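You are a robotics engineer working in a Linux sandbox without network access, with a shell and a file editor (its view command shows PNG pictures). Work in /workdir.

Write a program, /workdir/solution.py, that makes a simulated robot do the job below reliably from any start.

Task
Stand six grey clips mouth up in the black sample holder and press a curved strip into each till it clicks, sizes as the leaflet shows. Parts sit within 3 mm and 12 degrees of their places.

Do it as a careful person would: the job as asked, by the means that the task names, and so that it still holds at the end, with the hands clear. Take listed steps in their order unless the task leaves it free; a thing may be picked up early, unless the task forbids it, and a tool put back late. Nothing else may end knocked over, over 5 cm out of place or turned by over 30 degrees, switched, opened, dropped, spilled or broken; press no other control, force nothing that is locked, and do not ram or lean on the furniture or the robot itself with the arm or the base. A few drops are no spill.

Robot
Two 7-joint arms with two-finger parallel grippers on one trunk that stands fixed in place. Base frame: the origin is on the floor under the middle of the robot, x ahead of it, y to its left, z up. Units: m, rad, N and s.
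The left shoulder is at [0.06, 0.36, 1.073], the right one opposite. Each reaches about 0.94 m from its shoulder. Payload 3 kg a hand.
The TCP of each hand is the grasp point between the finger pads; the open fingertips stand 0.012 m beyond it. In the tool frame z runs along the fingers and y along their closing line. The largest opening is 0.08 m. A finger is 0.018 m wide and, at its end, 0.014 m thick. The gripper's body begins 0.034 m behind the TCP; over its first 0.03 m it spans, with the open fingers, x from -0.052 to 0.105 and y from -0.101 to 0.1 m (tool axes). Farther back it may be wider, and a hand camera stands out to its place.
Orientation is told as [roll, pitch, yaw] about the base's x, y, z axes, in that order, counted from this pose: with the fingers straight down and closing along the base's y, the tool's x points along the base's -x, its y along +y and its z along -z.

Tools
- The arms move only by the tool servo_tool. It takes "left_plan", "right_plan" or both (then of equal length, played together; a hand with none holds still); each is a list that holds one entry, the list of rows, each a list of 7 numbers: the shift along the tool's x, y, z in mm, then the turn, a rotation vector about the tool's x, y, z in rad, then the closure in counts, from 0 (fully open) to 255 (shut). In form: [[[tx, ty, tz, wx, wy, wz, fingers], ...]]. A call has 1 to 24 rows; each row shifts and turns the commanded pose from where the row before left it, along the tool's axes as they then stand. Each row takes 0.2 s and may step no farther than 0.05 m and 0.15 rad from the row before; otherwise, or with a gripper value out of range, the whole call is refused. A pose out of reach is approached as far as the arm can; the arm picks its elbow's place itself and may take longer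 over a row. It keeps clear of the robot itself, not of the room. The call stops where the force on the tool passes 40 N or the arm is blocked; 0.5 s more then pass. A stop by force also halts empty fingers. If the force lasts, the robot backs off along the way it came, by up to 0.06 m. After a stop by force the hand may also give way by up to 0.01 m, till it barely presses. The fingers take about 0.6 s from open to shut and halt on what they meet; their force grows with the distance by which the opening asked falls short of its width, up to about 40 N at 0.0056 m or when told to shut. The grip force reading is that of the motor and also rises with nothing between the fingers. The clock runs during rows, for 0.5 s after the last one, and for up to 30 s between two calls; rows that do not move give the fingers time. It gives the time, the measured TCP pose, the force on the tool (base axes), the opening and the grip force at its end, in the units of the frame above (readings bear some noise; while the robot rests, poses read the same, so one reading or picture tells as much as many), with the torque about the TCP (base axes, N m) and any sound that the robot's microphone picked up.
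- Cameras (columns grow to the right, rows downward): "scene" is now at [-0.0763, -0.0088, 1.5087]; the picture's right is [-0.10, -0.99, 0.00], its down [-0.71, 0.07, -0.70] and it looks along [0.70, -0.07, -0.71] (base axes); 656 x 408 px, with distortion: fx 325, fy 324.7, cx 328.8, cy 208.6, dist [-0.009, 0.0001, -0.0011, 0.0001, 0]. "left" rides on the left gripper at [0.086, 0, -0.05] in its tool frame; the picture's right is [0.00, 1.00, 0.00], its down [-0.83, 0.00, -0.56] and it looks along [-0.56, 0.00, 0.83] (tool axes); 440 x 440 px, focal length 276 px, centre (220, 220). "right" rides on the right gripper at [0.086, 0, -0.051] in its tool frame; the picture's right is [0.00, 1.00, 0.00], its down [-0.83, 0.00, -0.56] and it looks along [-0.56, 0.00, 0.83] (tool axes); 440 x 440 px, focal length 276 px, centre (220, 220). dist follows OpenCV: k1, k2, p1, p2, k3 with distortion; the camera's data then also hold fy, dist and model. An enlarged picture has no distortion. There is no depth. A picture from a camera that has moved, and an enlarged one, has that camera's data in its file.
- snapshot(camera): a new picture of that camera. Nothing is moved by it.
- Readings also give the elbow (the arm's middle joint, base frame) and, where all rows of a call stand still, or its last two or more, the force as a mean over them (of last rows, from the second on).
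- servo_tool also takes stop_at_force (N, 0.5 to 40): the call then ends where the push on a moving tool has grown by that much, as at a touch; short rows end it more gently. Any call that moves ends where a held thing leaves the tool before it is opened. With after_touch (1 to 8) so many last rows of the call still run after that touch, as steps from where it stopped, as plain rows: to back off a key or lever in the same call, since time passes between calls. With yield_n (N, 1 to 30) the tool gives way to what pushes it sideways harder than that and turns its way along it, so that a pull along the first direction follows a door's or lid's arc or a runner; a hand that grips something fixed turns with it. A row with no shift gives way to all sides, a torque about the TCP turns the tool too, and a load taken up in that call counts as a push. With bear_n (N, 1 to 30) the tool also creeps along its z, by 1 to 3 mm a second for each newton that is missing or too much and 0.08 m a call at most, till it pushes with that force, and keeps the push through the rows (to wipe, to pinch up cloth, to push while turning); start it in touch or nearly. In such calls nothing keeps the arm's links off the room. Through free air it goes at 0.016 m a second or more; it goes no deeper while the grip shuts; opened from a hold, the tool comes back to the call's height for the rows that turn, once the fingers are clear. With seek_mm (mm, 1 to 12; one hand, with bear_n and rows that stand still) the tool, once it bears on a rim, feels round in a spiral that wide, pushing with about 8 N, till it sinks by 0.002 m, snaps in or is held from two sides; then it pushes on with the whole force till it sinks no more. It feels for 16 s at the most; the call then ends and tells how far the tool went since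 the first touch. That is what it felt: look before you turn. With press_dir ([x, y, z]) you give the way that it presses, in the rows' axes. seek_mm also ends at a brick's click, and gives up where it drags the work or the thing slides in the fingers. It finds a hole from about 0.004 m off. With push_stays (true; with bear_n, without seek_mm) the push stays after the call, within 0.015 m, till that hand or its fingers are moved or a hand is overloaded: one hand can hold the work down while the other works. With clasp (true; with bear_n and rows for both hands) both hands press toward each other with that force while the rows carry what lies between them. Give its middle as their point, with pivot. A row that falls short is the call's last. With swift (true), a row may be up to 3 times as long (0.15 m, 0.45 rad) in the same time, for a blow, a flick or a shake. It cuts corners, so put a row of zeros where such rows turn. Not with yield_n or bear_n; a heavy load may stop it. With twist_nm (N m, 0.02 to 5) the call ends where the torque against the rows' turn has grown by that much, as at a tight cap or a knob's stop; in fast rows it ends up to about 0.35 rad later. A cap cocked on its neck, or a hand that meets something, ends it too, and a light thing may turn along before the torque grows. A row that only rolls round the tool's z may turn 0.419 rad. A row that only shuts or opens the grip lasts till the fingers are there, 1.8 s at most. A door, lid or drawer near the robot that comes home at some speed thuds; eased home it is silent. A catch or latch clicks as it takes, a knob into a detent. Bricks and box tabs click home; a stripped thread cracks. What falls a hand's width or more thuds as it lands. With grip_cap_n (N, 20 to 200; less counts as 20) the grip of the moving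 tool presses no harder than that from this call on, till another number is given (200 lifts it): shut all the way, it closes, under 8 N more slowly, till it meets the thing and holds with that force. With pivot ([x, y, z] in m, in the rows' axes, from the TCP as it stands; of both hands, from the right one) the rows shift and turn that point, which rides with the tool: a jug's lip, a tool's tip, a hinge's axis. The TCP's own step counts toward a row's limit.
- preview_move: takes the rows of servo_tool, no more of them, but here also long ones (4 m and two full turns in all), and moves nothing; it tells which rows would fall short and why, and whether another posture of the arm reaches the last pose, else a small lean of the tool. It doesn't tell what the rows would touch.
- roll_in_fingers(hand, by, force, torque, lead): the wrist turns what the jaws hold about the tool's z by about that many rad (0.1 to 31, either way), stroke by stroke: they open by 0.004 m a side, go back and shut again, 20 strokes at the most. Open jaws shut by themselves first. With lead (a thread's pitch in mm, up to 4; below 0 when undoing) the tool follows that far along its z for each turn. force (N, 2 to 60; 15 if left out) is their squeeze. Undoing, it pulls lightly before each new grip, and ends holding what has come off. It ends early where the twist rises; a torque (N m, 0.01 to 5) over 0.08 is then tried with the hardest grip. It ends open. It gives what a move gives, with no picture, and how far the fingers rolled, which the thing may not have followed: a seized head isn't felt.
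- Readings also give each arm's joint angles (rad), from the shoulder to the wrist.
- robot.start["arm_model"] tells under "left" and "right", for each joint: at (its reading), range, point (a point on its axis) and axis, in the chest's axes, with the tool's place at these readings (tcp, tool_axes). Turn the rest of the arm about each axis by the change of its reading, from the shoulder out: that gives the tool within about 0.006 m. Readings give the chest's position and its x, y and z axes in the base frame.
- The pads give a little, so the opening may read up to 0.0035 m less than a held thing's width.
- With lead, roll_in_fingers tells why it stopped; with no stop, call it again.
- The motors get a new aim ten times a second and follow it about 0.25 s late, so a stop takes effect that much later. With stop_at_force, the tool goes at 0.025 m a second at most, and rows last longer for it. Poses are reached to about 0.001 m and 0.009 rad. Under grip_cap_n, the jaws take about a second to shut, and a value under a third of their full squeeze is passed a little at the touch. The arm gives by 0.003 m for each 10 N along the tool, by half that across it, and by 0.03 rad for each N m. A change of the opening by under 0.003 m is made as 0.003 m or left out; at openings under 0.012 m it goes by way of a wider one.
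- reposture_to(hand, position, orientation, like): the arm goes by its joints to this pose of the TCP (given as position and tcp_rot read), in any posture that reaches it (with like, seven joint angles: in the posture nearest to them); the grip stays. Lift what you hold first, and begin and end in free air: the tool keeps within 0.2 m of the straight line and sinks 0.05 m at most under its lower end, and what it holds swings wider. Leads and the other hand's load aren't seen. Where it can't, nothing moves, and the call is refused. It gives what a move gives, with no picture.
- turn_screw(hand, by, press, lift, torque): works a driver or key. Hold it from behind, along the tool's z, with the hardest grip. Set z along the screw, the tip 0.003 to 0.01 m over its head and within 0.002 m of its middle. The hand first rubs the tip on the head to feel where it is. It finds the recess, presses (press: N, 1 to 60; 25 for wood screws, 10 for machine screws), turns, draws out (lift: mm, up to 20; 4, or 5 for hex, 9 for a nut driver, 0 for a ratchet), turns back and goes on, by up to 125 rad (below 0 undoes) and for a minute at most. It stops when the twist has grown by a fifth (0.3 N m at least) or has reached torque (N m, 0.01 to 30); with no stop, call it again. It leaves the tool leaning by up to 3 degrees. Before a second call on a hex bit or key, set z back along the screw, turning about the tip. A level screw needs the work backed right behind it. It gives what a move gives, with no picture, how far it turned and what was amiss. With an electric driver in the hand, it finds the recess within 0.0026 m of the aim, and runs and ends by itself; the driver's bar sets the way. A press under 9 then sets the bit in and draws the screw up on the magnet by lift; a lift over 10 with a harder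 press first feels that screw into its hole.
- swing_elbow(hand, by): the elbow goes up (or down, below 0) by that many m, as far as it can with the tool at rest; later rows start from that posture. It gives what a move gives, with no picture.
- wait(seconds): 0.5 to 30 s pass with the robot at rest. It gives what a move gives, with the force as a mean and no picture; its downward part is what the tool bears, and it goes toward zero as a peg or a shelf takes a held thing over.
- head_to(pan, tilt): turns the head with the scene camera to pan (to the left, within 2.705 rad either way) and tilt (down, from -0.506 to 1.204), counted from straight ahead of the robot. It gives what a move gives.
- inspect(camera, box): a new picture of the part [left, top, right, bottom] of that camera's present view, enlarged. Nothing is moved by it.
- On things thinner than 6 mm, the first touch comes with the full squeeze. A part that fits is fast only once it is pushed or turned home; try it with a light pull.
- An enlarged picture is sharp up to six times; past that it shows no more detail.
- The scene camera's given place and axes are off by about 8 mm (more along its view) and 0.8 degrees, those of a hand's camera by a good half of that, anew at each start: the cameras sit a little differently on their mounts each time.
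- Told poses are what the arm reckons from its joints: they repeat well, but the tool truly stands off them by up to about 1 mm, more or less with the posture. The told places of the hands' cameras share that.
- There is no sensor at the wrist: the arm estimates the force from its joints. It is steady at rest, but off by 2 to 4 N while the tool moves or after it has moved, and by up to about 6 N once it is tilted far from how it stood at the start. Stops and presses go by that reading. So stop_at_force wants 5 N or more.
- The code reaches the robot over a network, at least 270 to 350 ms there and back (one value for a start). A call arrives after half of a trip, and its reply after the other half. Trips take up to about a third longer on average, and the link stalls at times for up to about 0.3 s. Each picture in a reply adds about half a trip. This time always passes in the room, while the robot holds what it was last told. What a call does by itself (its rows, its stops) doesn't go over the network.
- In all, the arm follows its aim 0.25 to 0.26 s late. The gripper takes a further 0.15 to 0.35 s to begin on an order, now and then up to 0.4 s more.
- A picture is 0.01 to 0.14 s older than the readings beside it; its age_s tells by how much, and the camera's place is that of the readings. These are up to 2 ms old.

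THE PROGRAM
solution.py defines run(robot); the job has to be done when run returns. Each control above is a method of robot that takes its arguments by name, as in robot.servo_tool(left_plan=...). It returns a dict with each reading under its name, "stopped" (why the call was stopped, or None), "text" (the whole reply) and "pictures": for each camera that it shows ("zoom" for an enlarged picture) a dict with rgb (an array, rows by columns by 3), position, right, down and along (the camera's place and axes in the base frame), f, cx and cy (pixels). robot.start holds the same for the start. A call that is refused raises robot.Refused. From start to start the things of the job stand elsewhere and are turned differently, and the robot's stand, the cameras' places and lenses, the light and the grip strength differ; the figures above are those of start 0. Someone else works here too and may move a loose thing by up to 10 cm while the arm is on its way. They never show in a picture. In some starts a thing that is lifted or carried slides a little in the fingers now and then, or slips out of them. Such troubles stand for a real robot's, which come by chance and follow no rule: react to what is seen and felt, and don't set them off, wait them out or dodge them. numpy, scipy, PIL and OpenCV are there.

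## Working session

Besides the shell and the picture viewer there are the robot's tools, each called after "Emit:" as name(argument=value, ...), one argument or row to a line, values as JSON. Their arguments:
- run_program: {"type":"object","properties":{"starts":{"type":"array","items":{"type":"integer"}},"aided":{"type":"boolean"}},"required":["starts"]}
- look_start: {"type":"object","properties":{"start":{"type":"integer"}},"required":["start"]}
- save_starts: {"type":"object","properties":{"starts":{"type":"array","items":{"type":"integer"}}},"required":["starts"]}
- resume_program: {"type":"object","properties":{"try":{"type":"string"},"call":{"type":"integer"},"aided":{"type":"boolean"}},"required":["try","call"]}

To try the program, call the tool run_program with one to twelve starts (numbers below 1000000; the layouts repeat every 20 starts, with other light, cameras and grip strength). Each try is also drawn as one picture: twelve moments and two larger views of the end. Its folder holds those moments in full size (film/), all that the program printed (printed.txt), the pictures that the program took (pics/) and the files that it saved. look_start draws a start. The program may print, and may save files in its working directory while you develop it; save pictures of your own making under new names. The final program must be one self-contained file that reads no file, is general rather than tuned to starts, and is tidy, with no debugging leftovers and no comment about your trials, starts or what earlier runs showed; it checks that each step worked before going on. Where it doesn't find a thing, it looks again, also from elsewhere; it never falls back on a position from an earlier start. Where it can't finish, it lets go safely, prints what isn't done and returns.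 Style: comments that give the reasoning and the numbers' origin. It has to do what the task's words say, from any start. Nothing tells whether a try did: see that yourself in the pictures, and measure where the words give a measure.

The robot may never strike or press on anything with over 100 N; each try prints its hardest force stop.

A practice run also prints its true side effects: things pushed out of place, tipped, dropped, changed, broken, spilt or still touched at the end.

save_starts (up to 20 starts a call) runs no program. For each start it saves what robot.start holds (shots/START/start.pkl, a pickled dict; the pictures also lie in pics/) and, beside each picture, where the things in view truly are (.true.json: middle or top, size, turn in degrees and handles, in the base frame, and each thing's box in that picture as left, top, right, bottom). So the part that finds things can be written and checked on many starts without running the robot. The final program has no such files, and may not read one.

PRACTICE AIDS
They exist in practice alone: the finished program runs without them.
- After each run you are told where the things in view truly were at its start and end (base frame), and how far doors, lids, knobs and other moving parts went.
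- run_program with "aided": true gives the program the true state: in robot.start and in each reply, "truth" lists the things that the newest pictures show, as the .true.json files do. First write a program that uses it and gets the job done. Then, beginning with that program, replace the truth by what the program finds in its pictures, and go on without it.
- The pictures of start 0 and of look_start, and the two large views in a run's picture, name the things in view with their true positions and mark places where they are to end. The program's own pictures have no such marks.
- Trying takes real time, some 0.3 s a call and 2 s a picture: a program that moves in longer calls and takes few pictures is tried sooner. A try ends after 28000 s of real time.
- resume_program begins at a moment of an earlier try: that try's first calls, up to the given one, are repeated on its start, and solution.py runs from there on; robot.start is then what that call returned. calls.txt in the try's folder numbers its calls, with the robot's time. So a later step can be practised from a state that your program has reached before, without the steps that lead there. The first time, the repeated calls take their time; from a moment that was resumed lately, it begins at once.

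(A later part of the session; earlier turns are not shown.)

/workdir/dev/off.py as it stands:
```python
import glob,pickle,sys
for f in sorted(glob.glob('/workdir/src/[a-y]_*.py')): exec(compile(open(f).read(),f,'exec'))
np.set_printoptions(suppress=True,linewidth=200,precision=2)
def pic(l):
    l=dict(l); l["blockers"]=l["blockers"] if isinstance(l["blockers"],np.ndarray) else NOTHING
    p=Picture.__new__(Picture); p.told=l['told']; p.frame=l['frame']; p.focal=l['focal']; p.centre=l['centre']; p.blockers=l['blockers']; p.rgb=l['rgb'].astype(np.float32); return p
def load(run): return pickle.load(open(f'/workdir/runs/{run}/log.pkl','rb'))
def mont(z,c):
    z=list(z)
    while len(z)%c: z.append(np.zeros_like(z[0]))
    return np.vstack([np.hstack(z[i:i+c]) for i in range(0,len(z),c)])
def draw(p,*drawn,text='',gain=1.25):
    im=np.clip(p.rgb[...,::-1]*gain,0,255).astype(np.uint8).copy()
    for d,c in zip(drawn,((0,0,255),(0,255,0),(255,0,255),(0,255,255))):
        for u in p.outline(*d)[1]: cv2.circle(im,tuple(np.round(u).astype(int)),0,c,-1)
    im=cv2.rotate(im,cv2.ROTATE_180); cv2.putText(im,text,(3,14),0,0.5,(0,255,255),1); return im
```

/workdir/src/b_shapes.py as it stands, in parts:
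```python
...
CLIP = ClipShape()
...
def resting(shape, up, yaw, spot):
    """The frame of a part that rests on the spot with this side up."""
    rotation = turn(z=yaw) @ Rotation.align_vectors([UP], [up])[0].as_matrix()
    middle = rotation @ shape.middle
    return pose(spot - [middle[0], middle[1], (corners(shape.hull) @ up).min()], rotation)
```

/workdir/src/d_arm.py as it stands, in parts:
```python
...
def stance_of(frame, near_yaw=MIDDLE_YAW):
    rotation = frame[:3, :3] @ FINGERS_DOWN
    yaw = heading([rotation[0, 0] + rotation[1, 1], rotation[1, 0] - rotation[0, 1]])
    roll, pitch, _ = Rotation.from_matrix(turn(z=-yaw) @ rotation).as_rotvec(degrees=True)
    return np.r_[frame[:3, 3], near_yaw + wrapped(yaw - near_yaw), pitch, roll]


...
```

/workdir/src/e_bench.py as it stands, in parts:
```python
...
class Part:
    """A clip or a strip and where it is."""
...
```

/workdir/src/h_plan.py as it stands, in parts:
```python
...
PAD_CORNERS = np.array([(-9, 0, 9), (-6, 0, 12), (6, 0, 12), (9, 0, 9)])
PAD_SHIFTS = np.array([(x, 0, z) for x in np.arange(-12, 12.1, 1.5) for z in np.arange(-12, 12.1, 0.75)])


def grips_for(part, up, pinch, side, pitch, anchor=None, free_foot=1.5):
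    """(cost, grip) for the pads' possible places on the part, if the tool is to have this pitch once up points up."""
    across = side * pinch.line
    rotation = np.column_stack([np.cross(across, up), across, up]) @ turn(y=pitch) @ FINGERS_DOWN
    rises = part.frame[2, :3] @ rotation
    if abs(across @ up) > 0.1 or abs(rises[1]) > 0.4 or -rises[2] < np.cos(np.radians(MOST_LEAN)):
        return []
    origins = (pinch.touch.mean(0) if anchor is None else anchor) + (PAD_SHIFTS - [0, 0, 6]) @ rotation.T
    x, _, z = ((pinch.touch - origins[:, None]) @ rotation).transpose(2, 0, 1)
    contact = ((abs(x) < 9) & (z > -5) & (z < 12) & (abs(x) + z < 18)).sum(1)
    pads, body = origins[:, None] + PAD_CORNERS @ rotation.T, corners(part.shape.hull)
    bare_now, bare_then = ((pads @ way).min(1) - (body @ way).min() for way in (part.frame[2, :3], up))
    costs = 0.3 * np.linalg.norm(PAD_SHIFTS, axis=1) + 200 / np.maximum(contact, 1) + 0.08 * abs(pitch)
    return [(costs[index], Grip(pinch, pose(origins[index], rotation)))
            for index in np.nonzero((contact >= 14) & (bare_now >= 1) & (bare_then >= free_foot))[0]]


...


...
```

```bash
    shape = part.shape
    return [option for pitch in (0, -8, 8, -16, 16, -24, 24)
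            for option in grips_for(part, UP, shape.pinches[0], 1, pitch, shape.grip_point, shape.free_foot)]


def tipping_grips(part):
    """(side up, grips) for each rest that is one tip nearer to the goal."""
    return [(up, [option for pinch in part.shape.pinches for side in (1, -1)
                  for option in grips_for(part, up, pinch, side, TIPPING_PITCH)])
            for tips, up in part.shape.rests if tips == part.rest[0] - 1]


def carrying_grips(part):
    return [option for pinch in part.shape.pinches for side in (1, -1) for pitch in (0, -15, 15, 30)
            for option in grips_for(part, part.rest[1], pinch, side, pitch)]


class Planner:
    """Finds the next move of a part: to its goal, onto another side, or to where there is room for either."""

    def __init__(self, arm, bench):
        self.arm, self.bench = arm, bench

    def reaches(self, *tools):
        stances = [stance_of(tool) for tool in tools]
        over = self.bench.height + 130
        return self.arm.reaches([waypoint for stance in stances
                                 for waypoint in (at_height(stance, over), stance, at_height(stance, over))])

    def free_grips(self, part, options, goal=None):
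        """The grips that have room at the part and at its goal and that the arm reaches, cheapest first."""
        obstacles, unreachable = self.bench.obstacles([part]), []
        queue = [(cost, index, False) for index, (cost, _) in enumerate(options)]
        heapq.heapify(queue)
        while queue:
            cost, index, judged = heapq.heappop(queue)
            grip = options[index][1]
            tools = [frame @ grip.tool for frame in (part.frame, goal) if frame is not None]
            if not judged:
                gap = min(clearance(placed(tool, gripping_solid(grip.pinch)), obstacles, 2.5) for tool in tools)
                if gap > 0.8:
                    heapq.heappush(queue, (cost + 3 * (2.5 - gap), index, True))
            elif not any(np.allclose(grip.tool[:3, :3], rotation) for rotation in unreachable):
                unreachable.append(grip.tool[:3, :3])  # one grip of each direction is enough
                if self.reaches(*tools):
                    yield grip

    def place_for(self, part, grip, up):
        """A free place to rest the part with this side up, from which its next move has room too."""
        bench, shape = self.bench, part.shape
        obstacles, things = bench.obstacles([part]), bench.things([part])
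        model = Part(shape, resting(shape, up, 0, np.zeros(3)))
        onward = fitting_grips(model) or [option for _, options in tipping_grips(model) for option in options]
        if not onward:
            return None
        onward = min(onward, key=lambda option: option[0])[1]
        yaws = [stance_of(model.frame @ each.tool)[3] for each in (grip, onward)]
        low, high = bench.limits + [[40], [-40]]
        options = []
        for x, y, yaw in itertools.product(*map(np.arange, low, high, (25, 25)), range(-90, 181, 30)):
            spot, angle = bench.spot(x, y), bench.yaw + yaw - yaws[0]
            turned = abs(yaw) + abs(wrapped(yaws[1] + angle))
            options.append((np.linalg.norm(spot - part.middle) + 1.5 * turned, x, y, angle))
        refusals = []
        for _, x, y, angle in sorted(options):
            place = pose(bench.spot(x, y), turn(z=angle)) @ model.frame
            if (clearance(placed(place, shape.hull), things, 13) < 12
                    or any(clearance(placed(place @ each.tool, gripping_solid(each.pinch)), obstacles, 2) < 1.5
                           for each in (grip, onward))
                    or any(old == angle and np.hypot(x - old_x, y - old_y) < 70 for old_x, old_y, old in refusals)):
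                continue
            if self.reaches(place @ grip.tool, place @ onward.tool):
                return place
            refusals.append((x, y, angle))
        return None

    def next_move(self, part, goal):
        """(grip, place), where the place may be the goal; or None."""
        for grip in self.free_grips(part, fitting_grips(part), goal):
            return grip, goal
        for up, options in [*tipping_grips(part), (part.rest[1], carrying_grips(part))]:
            for grip in itertools.islice(self.free_grips(part, options), 4):
                if (place := self.place_for(part, grip, up)) is not None:
                    return grip, place
        return None


EOF
cat > src/i_job.py <<'EOF'
# ---------------------------------------------------------------------------
# The job
# ---------------------------------------------------------------------------

# The leaflet's order: all clips from left to right, then two short, two medium and two long strips.
STEPS = [(CLIP, index) for index in range(6)] + [(STRIPS[index // 2], index) for index in range(6)]
MOST_PUSH = 36.0  # N; the arm stops itself at 40


class Job:
    def __init__(self, robot):
        self.robot = robot
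        self.arm, self.watcher = Arm(robot, 'right'), Arm(robot, 'left')
        self.bench = self.worker = self.planner = None

    def prepare(self):
        self.watcher.go(np.array([400, 420, max(self.watcher.aim[2], 1050), 0, 0, 0]))  # out of the way
        self.bench = find_bench(self.robot, self.arm)
        self.worker, self.planner = Worker(self.arm, self.bench), Planner(self.arm, self.bench)
        self.post_watcher()

    def post_watcher(self):
        """Let the left hand's camera look along the row, so that two views tell how a part sits in the fingers."""
        bench, watcher = self.bench, self.watcher
        for yaw, pitch in ((-70, -32), (-60, -28), (-50, -22)):
            stance = watcher.aimed_at(apply(bench.holder, 15 * UP), 500, bench.yaw + yaw, pitch)
            way = [at_height(stance, watcher.aim[2]), stance]
            if not watcher.reaches(way):
                continue
            watcher.go(*way)
            for radius in (120, 75):
                picture = watcher.close_up(bench.holder[:3, 3], radius)
                quality, seen = locate(HOLDER, [bench.holder], [picture], 20, [3, 3, 3, 0.7, 0.7, 0.7], shrink=1)[0]
                watcher.mount = difference(picture.told, bench.holder @ inverse(seen) @ picture.frame)
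            if quality > 0.5:
                bench.room = np.vstack([bench.room, placed(watcher.tool, grown(hand_solid(FULL_OPENING), 15))])
                return
        raise Setback('the left camera gets no view of the holder')

    def pictures_of(self, index, point, radius, subjects):
        """Both cameras' pictures over a socket. The right one is tied to the socket to take out the arm's error."""
        socket, hand = self.bench.socket(index), placed(self.arm.tool, hand_solid(self.arm.opening))
        others = self.bench.things(subjects)
        near = self.arm.close_up(point, radius, others)
        side = self.watcher.close_up(point, radius, np.vstack([others, hand]))
        blockers = near.blockers
        near.blockers = np.vstack([blockers, *[part.solid for part in subjects]])
        quality, seen = locate(SOCKET, [socket], [near], 3, [2, 2, 0.01, 0.01, 0.01, 0.01])[0]
        if quality < 0.6:
            raise Setback('the socket is not to be seen')
        near.frame, near.blockers = socket @ inverse(seen) @ near.frame, blockers
        return near, side

    def measure_grip(self, index, subjects):
        """See how the held part truly sits, as it may have slid or turned between the pads."""
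        worker, part = self.worker, self.worker.part
        part.frame = worker.held_frame
        point = (part.frame[:3, 3] + self.bench.socket(index)[:3, 3]) / 2 + 3 * UP
        pictures = self.pictures_of(index, point, 15 if part.shape is CLIP else 21, subjects)
        line, middle = worker.grip.pinch.line, worker.grip.tool[:3, 3]
        guesses = [part.frame @ pose(middle, turn(*angle * line)) @ pose(-middle) for angle in range(-20, 21, 5)]
        spread = np.r_[np.full(3, 2.0), 0.4 + 4 * abs(line)]
        quality, part.frame = locate(part.shape, guesses, pictures, 6, spread, tries=3)[0]
        if quality < 0.45:
            raise Setback(f'the {part.shape.name} is not seen in the fingers')
        worker.grip = Grip(worker.grip.pinch, inverse(part.frame) @ self.arm.tool)
        return pictures

    def hover(self, index, target, subjects):
        """Bring the held part to the target by sight. Gives the last pictures."""
        worker = self.worker
        for _ in range(3):
            worker.travel(stance_of(target @ worker.grip.tool))
            pictures = self.measure_grip(index, subjects)
            if abs(difference(target, worker.part.frame)).max() < 4:
                break
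        return pictures

    def seen_fitted(self, part, index):
        """Look whether the part stands at its goal, and note where exactly."""
        goal = self.bench.goal(part.shape, index)
        part.frame = goal
        pictures = self.pictures_of(index, (part.middle + goal[:3, 3]) / 2, part.shape.radius + 10, [part])
        quality, frame = locate(part.shape, [goal], pictures, 3, [1, 1, 1, 3, 3, 3])[0]
        error = abs(difference(goal, frame))
        if quality < 0.5 or error[:3].max() > 1.5 or error[3:].max() > 8:
            raise Setback(f'the {part.shape.name} does not stand as it should')
        part.frame, part.socket = frame, index

    def stand_clip(self, index):
        worker, clip, goal = self.worker, self.worker.part, self.bench.goal(CLIP, index)
        for _ in range(4):
            self.hover(index, raised(goal, SOCKET_HEIGHT + 4), [clip])
            tool = raised(goal, SOCKET_HEIGHT + 2) @ worker.grip.tool
            self.arm.go(stance_of(tool))
            worker.align(tool, inverse(worker.grip.tool)[:3, 3], np.array([0.35, 0.35, 1.0]))
            worker.lower(SOCKET_HEIGHT + 8)
            worker.check_load()
            if worker.held_frame[2, 3] - goal[2, 3] < 2:
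                worker.release(20)
                return self.seen_fitted(clip, index)
        raise Setback('the clip does not go into its socket')

    def enter_clip(self, index, clip, sidestep):
        """Thread the held strip into the clip. Tells whether it got down to the catch.

        The slotted face is 3.4 mm taller than the band behind it. So the strip enters a little behind the
        slot, where there is room, and is then laid against that face, which guides it past the band.
        """
        worker, strip = self.worker, self.worker.part
        upright = self.bench.socket(index)[:3, :3]
        near, _ = self.hover(index, pose(apply(clip.frame, (MOUTH + 8) * UP), upright), [strip, clip])
        near.blockers = np.vstack([near.blockers, strip.solid])
        quality, frame = locate(CLIP, [clip.frame], [near], 3, [1, 0.3, 0.05, 3, 2, 3])[0]
        if quality < 0.5:
            raise Setback('the clip is no longer in its socket')
        clip.frame = frame
        mouth = pose(apply(frame, MOUTH * UP), upright)
        tool = mouth @ pose([0.7, sidestep, 2]) @ worker.grip.tool
        self.arm.go(stance_of(tool))
        worker.align(tool, inverse(worker.grip.tool)[:3, 3], np.array([0.45, 0.22, 1.0]))

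        def depth():
            return mouth[2, 3] - worker.held_frame[2, 3]

        worker.lower(2.2 - depth(), step=1.5)
        self.arm.shift(upright @ [-1, 0, 0])
        worker.lower(15)
        worker.check_load()
        return depth() > 8

    def press_home(self):
        """Push harder step by step till the click is heard."""
        idle = self.arm.force[2] - TOUCH
        for _ in range(16):
            if 'snap' in str(self.arm.reply.get('heard')):
                return True
            if self.arm.force[2] - idle > MOST_PUSH or self.arm.shift(-2 * UP, step=1):
                break
        return 'snap' in str(self.arm.reply.get('heard'))

    def press_strip(self, index):
        worker, strip, clip = self.worker, self.worker.part, self.bench.fitted(index, clip=True)
        for sidestep in (0, 0, 0.3, -0.3, 0):
            if self.enter_clip(index, clip, sidestep) and self.press_home():
                worker.release(30)
                return self.seen_fitted(strip, index)
            self.arm.follow([at_height(self.arm.aim, self.arm.tool[2, 3] + 12)], step=3)
        raise Setback('the strip does not click into its clip')

    def advance(self, shape, index):
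        """Move one part a step towards this socket. Parts in the way of the row go first, lying ones last."""
        bench, worker, goal = self.bench, self.worker, self.bench.goal(shape, index)
        if missing_shapes(bench):
            survey(worker)
        row = placed(bench.holder, boxes((-16, 16, -120, 120, 4, 40)))
        for part in sorted(bench.loose(shape), key=lambda part: (
                clearance(part.solid, row) > 0, part.rest[0], np.linalg.norm(part.middle - goal[:3, 3]))):
            if move := self.planner.next_move(part, goal):
                break
        else:
            raise Setback(f'no {shape.name} is found that the hand can take')
        grip, place = move
        try:
            worker.pick(part, grip)
            if place is not goal:
                worker.put(place)
            elif shape is CLIP:
                self.stand_clip(index)
            else:
                self.press_strip(index)
        except Setback:
            self.let_go()
            bench.parts.remove(part)
            raise

    def let_go(self):
        """Free the hand: lay down what it still holds, and lift it."""
        worker, arm = self.worker, self.arm
        arm.follow([at_height(arm.aim, arm.tool[2, 3] + 15)], step=5)
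        if worker.part and arm.opening > 0.5:
            worker.part.frame = worker.held_frame
            place = self.planner.place_for(worker.part, worker.grip, worker.part.rest[1])
            if place is not None:
                worker.put(place)
        worker.part = worker.grip = None
        arm.set_opening(30)

    def undone(self):
        return [(shape, index) for shape, index in STEPS
                if self.bench is None or not self.bench.fitted(index, shape is CLIP)]

    def work(self):
        setbacks = 0
        for _ in range(60):
            if not self.undone():
                return
            try:
                self.advance(*self.undone()[0])
            except Setback:
                setbacks += 1
                if setbacks > 8:
                    raise

    def withdraw(self):
        if self.bench:
            self.arm.follow([at_height(self.arm.aim, max(self.arm.aim[2], self.bench.height + 220))])


def run(robot):
    job = Job(robot)
    try:
        job.prepare()
        job.work()
    except (Setback, robot.Refused) as trouble:
        print('Stopped:', trouble)
    job.withdraw()
    for shape, index in job.undone():
        print(f'Not done: the {shape.name} at place {index + 1} from the left.')
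EOF
cat > dev/wrap.py <<'EOF'

import functools,traceback,time as _time
def _fmt(p): 
    f=p.frame; return f"{p.shape.name} at {p.middle} up={f[2,:3]} yaw={heading(f[:3,0]):.0f}"
def trace(owner,name,before=None,after=None):
    fn=getattr(owner,name) if owner else globals()[name]
    def w(*a,**k):
        if before: say(name,before(*a,**k))
        t0=_time.process_time(); r=fn(*a,**k)
        if after: say(name,'->',after(r,*a,**k),'(%.1fs)'%(_time.process_time()-t0))
        return r
    if owner: setattr(owner,name,w)
    else: globals()[name]=w
_loc2=locate
LAST={}
def locate(shape,*a,**k):
    r=_loc2(shape,*a,**k); LAST['r']=r; LAST['q']=round(float(r[0][0]),2)
    LAST['rival']=round(float(max([q for q,f in r if angle_between(f,r[0][1])>30],default=0)),2); return r
trace(None,'examine',after=lambda r,w,p,s:f"{p} => {_fmt(r) if r else None} q={LAST['q']} rival={LAST['rival']}")
trace(None,'read_rack',after=lambda r,w:[(p.shape.name[0],int(p.middle[1])) for p in w.bench.parts if p.shape is not CLIP])
trace(None,'find_bench',after=lambda B,r,A:f"{B.holder[:3,3]} yaw {B.yaw:.2f} lim {B.limits.ravel()} mount {A.mount}")
trace(None,'grey_patches',after=lambda r,*a:len(r))
trace(Job,'post_watcher',after=lambda r,j:f"{j.watcher.stance} q={LAST['q']} {j.watcher.mount}")
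trace(Planner,'next_move',after=lambda r,s,p,g:f"{_fmt(p)}: "+(f"w={r[0].pinch.width} pick {stance_of(p.frame@r[0].tool)} to {'GOAL' if r[1] is g else stance_of(r[1]@r[0].tool)}" if r else 'NONE'))
trace(Worker,'pick',after=lambda r,w,p,g:f"q={LAST['q']} {p.middle} w={w.arm.opening:.1f} dev {difference(g.tool,w.grip.tool)}")
_mg=Job.measure_grip
def mg(self,index,subjects):
    f0=self.worker.held_frame; r=_mg(self,index,subjects); say('measure',difference(f0,self.worker.part.frame),'q',LAST['q'],[round(float(support(self.worker.part.shape,self.worker.part.frame,[p])),2) for p in r]); return r
Job.measure_grip=mg
trace(Worker,'align',after=lambda r,w,t,p,tol:apply(t,p)-apply(w.arm.tool,p))
trace(Worker,'lower',after=lambda r,w,d,**k:f"{r:.1f}/{d:.1f} F={w.arm.force}"+(f" foot z {w.held_frame[2,3]-w.bench.holder[2,3]:.1f}" if w.part else ''))
trace(Job,'press_home',after=lambda r,j:f"{r} F={j.arm.force} foot z {j.worker.held_frame[2,3]-j.bench.holder[2,3]:.1f}")
trace(Job,'seen_fitted',after=lambda r,j,p,i:f"{p.shape.name} {i} q={LAST['q']} {difference(j.bench.goal(p.shape,i),p.frame)}")
_run=run
def run(robot):
    try: _run(robot)
    except Exception: say(traceback.format_exc()); raise
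    finally: say('END'); save()
EOF
cat > mk.sh <<'EOF'
#!/bin/sh
cd /workdir; cat src/[a-z]_*.py dev/dbg.py dev/wrap.py $@ > solution.py; python3 -c "import ast;ast.parse(open('solution.py').read())"; python3 -m pyflakes solution.py 2>/dev/null | head
EOF
chmod +x mk.sh; sed -i 's/^while f.f_code/while f.f_code/; s/in(.close_up.,.<listcomp>.,.<genexpr>.,.view.)/in("close_up","<listcomp>","<genexpr>","view","pictures_of","w")/' dev/dbg.py; ./mk.sh; python3 -c "
exec(open('/workdir/dev/off.py').read())
import time
for p in CLIP.pinches: print(p.line,p.width,len(p.touch))
for tips,up in CLIP.rests:
    P=Part(CLIP,resting(CLIP,up,0,np.array([0,0,0.]))); t=time.time()
    f=fitting_grips(P); tg=tipping_grips(P); c=carrying_grips(P)
    best=lambda o:(round(min(o,key=lambda x:x[0])[0],1),stance_of(P.frame@min(o,key=lambda x:x[0])[1].tool)) if o else None
    print(up,len(f),best(f),[(len(o),best(o)) for u,o in tg],len(c),best(c),round(time.time()-t,2))
for S in STRIPS:
  for F in (pose(rotation=turn(y=3)),resting(S,S.rests[0][1],0,np.zeros(3))):
    P=Part(S,F); f=fitting_grips(P); print(S.name,len(f),best(f))
"
```

```text
[-1. -0. -0.] 14.4 56
[-0. -1. -0.] 4.4 196
[-0. -0. -1.] 13.9 56
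[0. 0. 1.] 194 (np.float64(8.3), array([ 0. ,  0. , 19.5, 90. ,  0. ,  0. ])) [] 2548 (np.float64(1.4), array([  0. ,   0. ,  13.7, 180. ,   0. ,   0. ])) 0.08
[-1. -0. -0.] 0 None [(59, (np.float64(6.8), array([ 7.29,  0.  , 14.75,  0.  , 44.  ,  0.  ])))] 2612 (np.float64(1.4), array([  0.  ,   0.  ,  13.95, 180.  ,   0.  ,  -0.  ])) 0.07
[1. 0. 0.] 0 None [(59, (np.float64(6.8), array([ -7.29,   0.  ,  14.75, 180.  ,  44.  ,  -0.  ])))] 2612 (np.float64(1.4), array([ -0.  ,   0.  ,  13.95, 180.  ,  -0.  ,   0.  ])) 0.07
[-0. -1. -0.] 0 None [(0, None)] 80 (np.float64(9.2), array([ 0. , -0. , 14.2, 90. , -0. ,  0. ])) 0.02
[0. 1. 0.] 0 None [(0, None)] 80 (np.float64(9.2), array([ 0. ,  0. , 14.2, 90. ,  0. , -0. ])) 0.02
[-0. -0. -1.] 0 None [(61, (np.float64(6.8), array([ 7.29,  0.  , 14.5 ,  0.  , 44.  ,  0.  ]))), (61, (np.float64(6.8), array([ -7.29,   0.  ,  14.5 , 180.  ,  44.  ,  -0.  ]))), (0, None), (0, None)] 2550 (np.float64(1.4), array([  0. ,   0. ,  13.7, 180. ,  -0. ,   0. ])) 0.08
short strip 1161 (np.float64(5.1), array([ 3.66,  0.  , 27.85,  0.  ,  3.  ,  0.  ]))
short strip 27 (np.float64(10.7), array([10.24,  0.  , 13.79,  0.  , 44.17,  0.  ]))
medium strip 1284 (np.float64(5.1), array([ 3.7,  0. , 28.6,  0. ,  3. ,  0. ]))
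medium strip 197 (np.float64(7.0), array([ 3.41,  0.  , 14.  ,  0.  , 43.94,  0.  ]))
long strip 1332 (np.float64(5.4), array([ 3.66,  0.  , 27.85,  0.  ,  3.  ,  0.  ]))
long strip 490 (np.float64(5.6), array([-7.41,  0.  , 17.95,  0.  , 42.  ,  0.  ]))
```

```bash
cd /workdir && sed -i 's/anchor=None, free_foot=1.5/anchor=None, free_foot=0.8/; s/(contact >= 14)/(contact >= 12)/; s/for x in np.arange(-12, 12.1, 1.5)/for x in np.arange(-12, 12.1, 1.0)/' src/h_plan.py && ./mk.sh && python3 -c "
exec(open('/workdir/dev/off.py').read())
best=lambda o:(round(min(o,key=lambda x:x[0])[0],1),stance_of(P.frame@min(o,key=lambda x:x[0])[1].tool)) if o else None
P=Part(CLIP,resting(CLIP,np.array([0,1.,0]),0,np.array([0,0,0.]))); print([(len(o),best(o)) for u,o in tipping_grips(P)])"
```

```text
[(2, (np.float64(19.4), array([  0.  ,  -7.22,  14.  , -90.  ,  44.  ,   0.  ])))]
```

Emit:
run_program(
  starts=[0],
)

```text
start 0: the program ran to its end; ended at 1344 s after 575 calls; force stops 0; side effects: none; picture: runs/017_start0/film.png
truly, at the start (base frame, m): upright grey clip middle [0.615, -0.061, 0.747], turned -35.0 degrees; upright grey clip middle [0.778, -0.183, 0.747], turned 175.0 degrees; upright grey clip middle [0.77, -0.33, 0.747], turned 154.0 degrees; upright grey clip middle [0.723, -0.235, 0.755], turned 146.0 degrees; upright grey clip middle [0.599, -0.03, 0.747], turned -23.0 degrees; upright grey clip middle [0.577, -0.065, 0.747], turned 138.0 degrees; short sample strip middle [0.812, -0.254, 0.762], turned -90.0 degrees; short sample strip middle [0.812, -0.146, 0.762], turned -90.0 degrees; medium sample strip middle [0.817, -0.29, 0.765], turned -90.0 degrees; medium sample strip middle [0.817, -0.182, 0.765], turned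 -90.0 degrees; long sample strip middle [0.825, -0.11, 0.768], turned -90.0 degrees; long sample strip middle [0.825, -0.218, 0.768], turned -90.0 degrees; white sample box right lid wing middle [0.48, 0.152, 0.741], turned to 0.0 degrees (shut 90.0, open 0.0); white sample box lid middle [0.595, 0.155, 0.741], turned to 0.0 degrees (shut 90.0, open 0.0); white sample box lid flap middle [0.595, 0.059, 0.741], turned to 0.0 degrees (shut 90.0, open 0.0); white sample box right back ear middle [0.47, 0.256, 0.741], turned to 0.0 degrees (shut 90.0, open 0.0)
truly, at the end (base frame, m): upright grey clip middle [0.615, -0.061, 0.747], turned -35.0 degrees; upright grey clip middle [0.778, -0.183, 0.747], turned 175.0 degrees; upright grey clip middle [0.77, -0.33, 0.747], turned 154.0 degrees; upright grey clip middle [0.723, -0.235, 0.755], turned 146.0 degrees; upright grey clip middle [0.599, -0.03, 0.747], turned -23.0 degrees; upright grey clip middle [0.577, -0.065, 0.747], turned 138.0 degrees; short sample strip middle [0.812, -0.254, 0.762], turned -90.0 degrees; short sample strip middle [0.812, -0.146, 0.762], turned -90.0 degrees; medium sample strip middle [0.817, -0.29, 0.765], turned -90.0 degrees; medium sample strip middle [0.817, -0.182, 0.765], turned -90.0 degrees; long sample strip middle [0.825, -0.11, 0.768], turned -90.0 degrees; long sample strip middle [0.825, -0.218, 0.768], turned -90.0 degrees; white sample box lid middle [0.595, 0.155, 0.741], turned to 0.0 degrees (shut 90.0, open 0.0); white sample box lid flap middle [0.595, 0.059, 0.741], turned to 0.0 degrees (shut 90.0, open 0.0); white sample box right lid wing middle [0.48, 0.152, 0.741], turned to 0.0 degrees (shut 90.0, open 0.0); white sample box back wall middle [0.595, 0.256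, 0.741], turned to -0.0 degrees (shut 90.0, open 0.0)
truly, parts that move: white sample box right lid wing turns from 90 (shut) to 0 (open) degrees: 0 at the start, 0 to 0 on the way, 0 at the end; white sample box lid turns from 90 (shut) to 0 (open) degrees: 0 at the start, 0 to 0 on the way, 0 at the end; white sample box lid flap turns from 90 (shut) to 0 (open) degrees: 0 at the start, 0 to 0 on the way, 0 at the end; white sample box right back ear turns from 90 (shut) to 0 (open) degrees: 0 at the start, 0 to 0 on the way, 0 at the end; white sample box right front ear turns from 90 (shut) to 0 (open) degrees: -0 at the start, -0 to -0 on the way, -0 at the end; white sample box right side turns from 90 (shut) to 0 (open) degrees: 0 at the start, 0 to 0 on the way, 0 at the end; white sample box front wall turns from 90 (shut) to 0 (open) degrees: -0 at the start, -0 to -0 on the way, -0 at the end; white sample box left lid wing turns from 90 (shut) to 0 (open) degrees: 0 at the start, 0 to 0 on the way, 0 at the end
Stopped: there is no free way for the hand
Not done: the clip at place 1 from the left.
Not done: the clip at place 2 from the left.
Not done: the clip at place 3 from the left.
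Not done: the clip at place 4 from the left.
Not done: the clip at place 5 from the left.
Not done: the clip at place 6 from the left.
Not done: the short strip at place 1 from the left.
Not done: the short strip at place 2 from the left.
Not done: the medium strip at place 3 from the left.
Not done: the medium strip at place 4 from the left.
Not done: the long strip at place 5 from the left.
Not done: the long strip at place 6 from the left.
```

```bash
cd /workdir; cat runs/017*/out.txt | cut -c1-210 | head -120
```

```text
   2.8 SETBACK the blue mat is not found
  13.5 find_bench -> [ 709.69 -199.97  747.59] yaw 0.05 lim [-157.36 -369.72  137.24  190.1 ] mount [-1.57 -4.12  4.37 -0.19  0.05 -0.06] (1.4s)
  18.8 post_watcher -> [585.7  136.9  965.9  -69.98 -32.2    0.1 ] q=0.87 [-0.09 -2.58 -1.01 -0.18  0.64  0.72] (0.3s)
  28.2 read_rack -> [('l', -109), ('s', -145), ('m', -181), ('l', -218), ('s', -254), ('s', -290)] (1.2s)
  35.2 grey_patches -> 8 (0.2s)
  68.0 examine -> [ 725.71 -233.61  744.59] => None q=0.32 rival=0.27 (12.4s)
 124.8 examine -> [576.11 -62.55 744.59] => None q=0.18 rival=0.17 (24.6s)
 172.8 examine -> [614.53 -58.42 744.59] => None q=0.25 rival=0.19 (14.4s)
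 228.7 examine -> [597.09 -27.48 744.59] => None q=0.2 rival=0.19 (18.0s)
 242.5 examine -> [ 779.86 -181.61  744.59] => clip at [ 779.39 -182.98  746.54] up=[ 0. -0.  1.] yaw=174 q=0.33 rival=0.3 (3.4s)
 285.8 examine -> [ 770.74 -329.63  744.59] => None q=0.18 rival=0.17 (21.5s)
 285.8 SETBACK there is no free way for the hand
 299.9 read_rack -> [('l', -109), ('s', -145), ('m', -181), ('l', -218), ('s', -254), ('s', -290)] (0.0s)
 303.7 grey_patches -> 6 (0.2s)
 315.1 examine -> [ 726.11 -233.13  744.59] => None q=0.35 rival=0.24 (2.8s)
 368.8 examine -> [576.04 -62.3  744.59] => None q=0.2 rival=0.16 (23.1s)
 413.5 examine -> [614.76 -58.43 744.59] => None q=0.22 rival=0.19 (13.6s)
 444.6 examine -> [596.47 -26.51 744.59] => None q=0.24 rival=0.23 (7.2s)
 492.6 examine -> [ 771.12 -329.58  744.59] => None q=0.19 rival=0.18 (25.6s)
 492.6 SETBACK there is no free way for the hand
 506.9 read_rack -> [('l', -109), ('s', -145), ('m', -181), ('l', -218), ('s', -254), ('s', -290)] (0.0s)
 509.6 grey_patches -> 5 (0.2s)
 542.7 examine -> [ 725.61 -233.13  744.59] => None q=0.4 rival=0.28 (13.1s)
 598.2 examine -> [614.43 -58.53 744.59] => None q=0.23 rival=0.2 (20.3s)
 652.0 examine -> [575.99 -62.37 744.59] => None q=0.18 rival=0.14 (18.6s)
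 708.4 examine -> [597.48 -27.04 744.59] => None q=0.2 rival=0.19 (19.3s)
 722.7 examine -> [ 770.71 -329.51  744.59] => clip at [ 770.59 -329.41  744.88] up=[-0. -0.  1.] yaw=153 q=0.28 rival=0.27 (3.1s)
 722.7 SETBACK there is no free way for the hand
 732.4 read_rack -> [('l', -109), ('s', -145), ('m', -181), ('l', -218), ('s', -254), ('s', -290)] (0.0s)
 734.9 grey_patches -> 4 (0.2s)
 768.9 examine -> [ 725.72 -233.13  744.59] => None q=0.36 rival=0.31 (12.3s)
 814.0 examine -> [614.29 -58.56 744.59] => None q=0.27 rival=0.19 (12.8s)
 859.0 examine -> [575.75 -62.26 744.59] => None q=0.18 rival=0.16 (13.1s)
 917.1 examine -> [597.3  -27.83 744.59] => None q=0.24 rival=0.2 (19.4s)
 929.3 SETBACK the right arm does not get to its place
 934.3 read_rack -> [('l', -109), ('s', -145), ('m', -181), ('l', -218), ('s', -254), ('s', -290)] (0.0s)
 937.5 grey_patches -> 6 (0.2s)
 979.4 examine -> [ 725.63 -233.45  744.59] => None q=0.41 rival=0.31 (17.3s)
 992.5 examine -> [614.33 -58.87 744.59] => clip at [616.29 -60.49 746.54] up=[ 0. -0.  1.] yaw=-36 q=0.26 rival=0.22 (2.7s)
1003.0 examine -> [575.8  -62.4  744.59] => clip at [578.04 -64.47 746.54] up=[-0. -0.  1.] yaw=137 q=0.24 rival=0.2 (3.0s)
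1055.2 examine -> [597.51 -28.13 744.59] => None q=0.22 rival=0.2 (19.5s)
1078.8 examine -> [ 720.73 -325.54  744.59] => None q=0.27 rival=0.24 (7.2s)
1078.8 SETBACK there is no free way for the hand
1089.7 read_rack -> [('l', -109), ('s', -145), ('m', -181), ('l', -218), ('s', -254), ('s', -290)] (0.0s)
1092.1 grey_patches -> 4 (0.2s)
1124.5 examine -> [ 725.83 -233.24  744.59] => None q=0.28 rival=0.25 (12.2s)
1183.2 examine -> [597.44 -27.61 744.59] => None q=0.2 rival=0.2 (20.0s)
1196.6 examine -> [ 683.52 -123.06  744.59] => None q=0.3 rival=0.3 (3.3s)
1196.6 SETBACK there is no free way for the hand
1206.5 read_rack -> [('l', -109), ('s', -145), ('m', -181), ('l', -218), ('s', -254), ('s', -290)] (0.0s)
1209.0 grey_patches -> 4 (0.2s)
1254.0 examine -> [ 725.71 -233.15  744.59] => medium strip at [ 719.98 -238.63  743.29] up=[0. 1. 0.] yaw=179 q=0.64 rival=0.29 (21.5s)
1268.2 examine -> [597.25 -27.51 744.59] => clip at [599.33 -29.32 746.54] up=[0. 0. 1.] yaw=-23 q=0.71 rival=0.52 (2.8s)
1278.9 examine -> [ 683.09 -126.1   744.59] => None q=0.34 rival=0.33 (3.1s)
1278.9 SETBACK there is no free way for the hand
1286.2 grey_patches -> 0 (0.2s)
1286.2 SETBACK there is no free way for the hand
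1292.8 grey_patches -> 2 (0.2s)
1314.3 examine -> [683.26 -95.01 744.59] => None q=0.23 rival=0.21 (8.9s)
1335.6 examine -> [ 683.09 -106.49  744.59] => None q=0.26 rival=0.25 (7.7s)
1335.6 SETBACK there is no free way for the hand
1343.5 END
```

```bash
cd /workdir && python3 dev/show.py runs/017_start0 6 -s 4:18 26:44
```

```text
32
```

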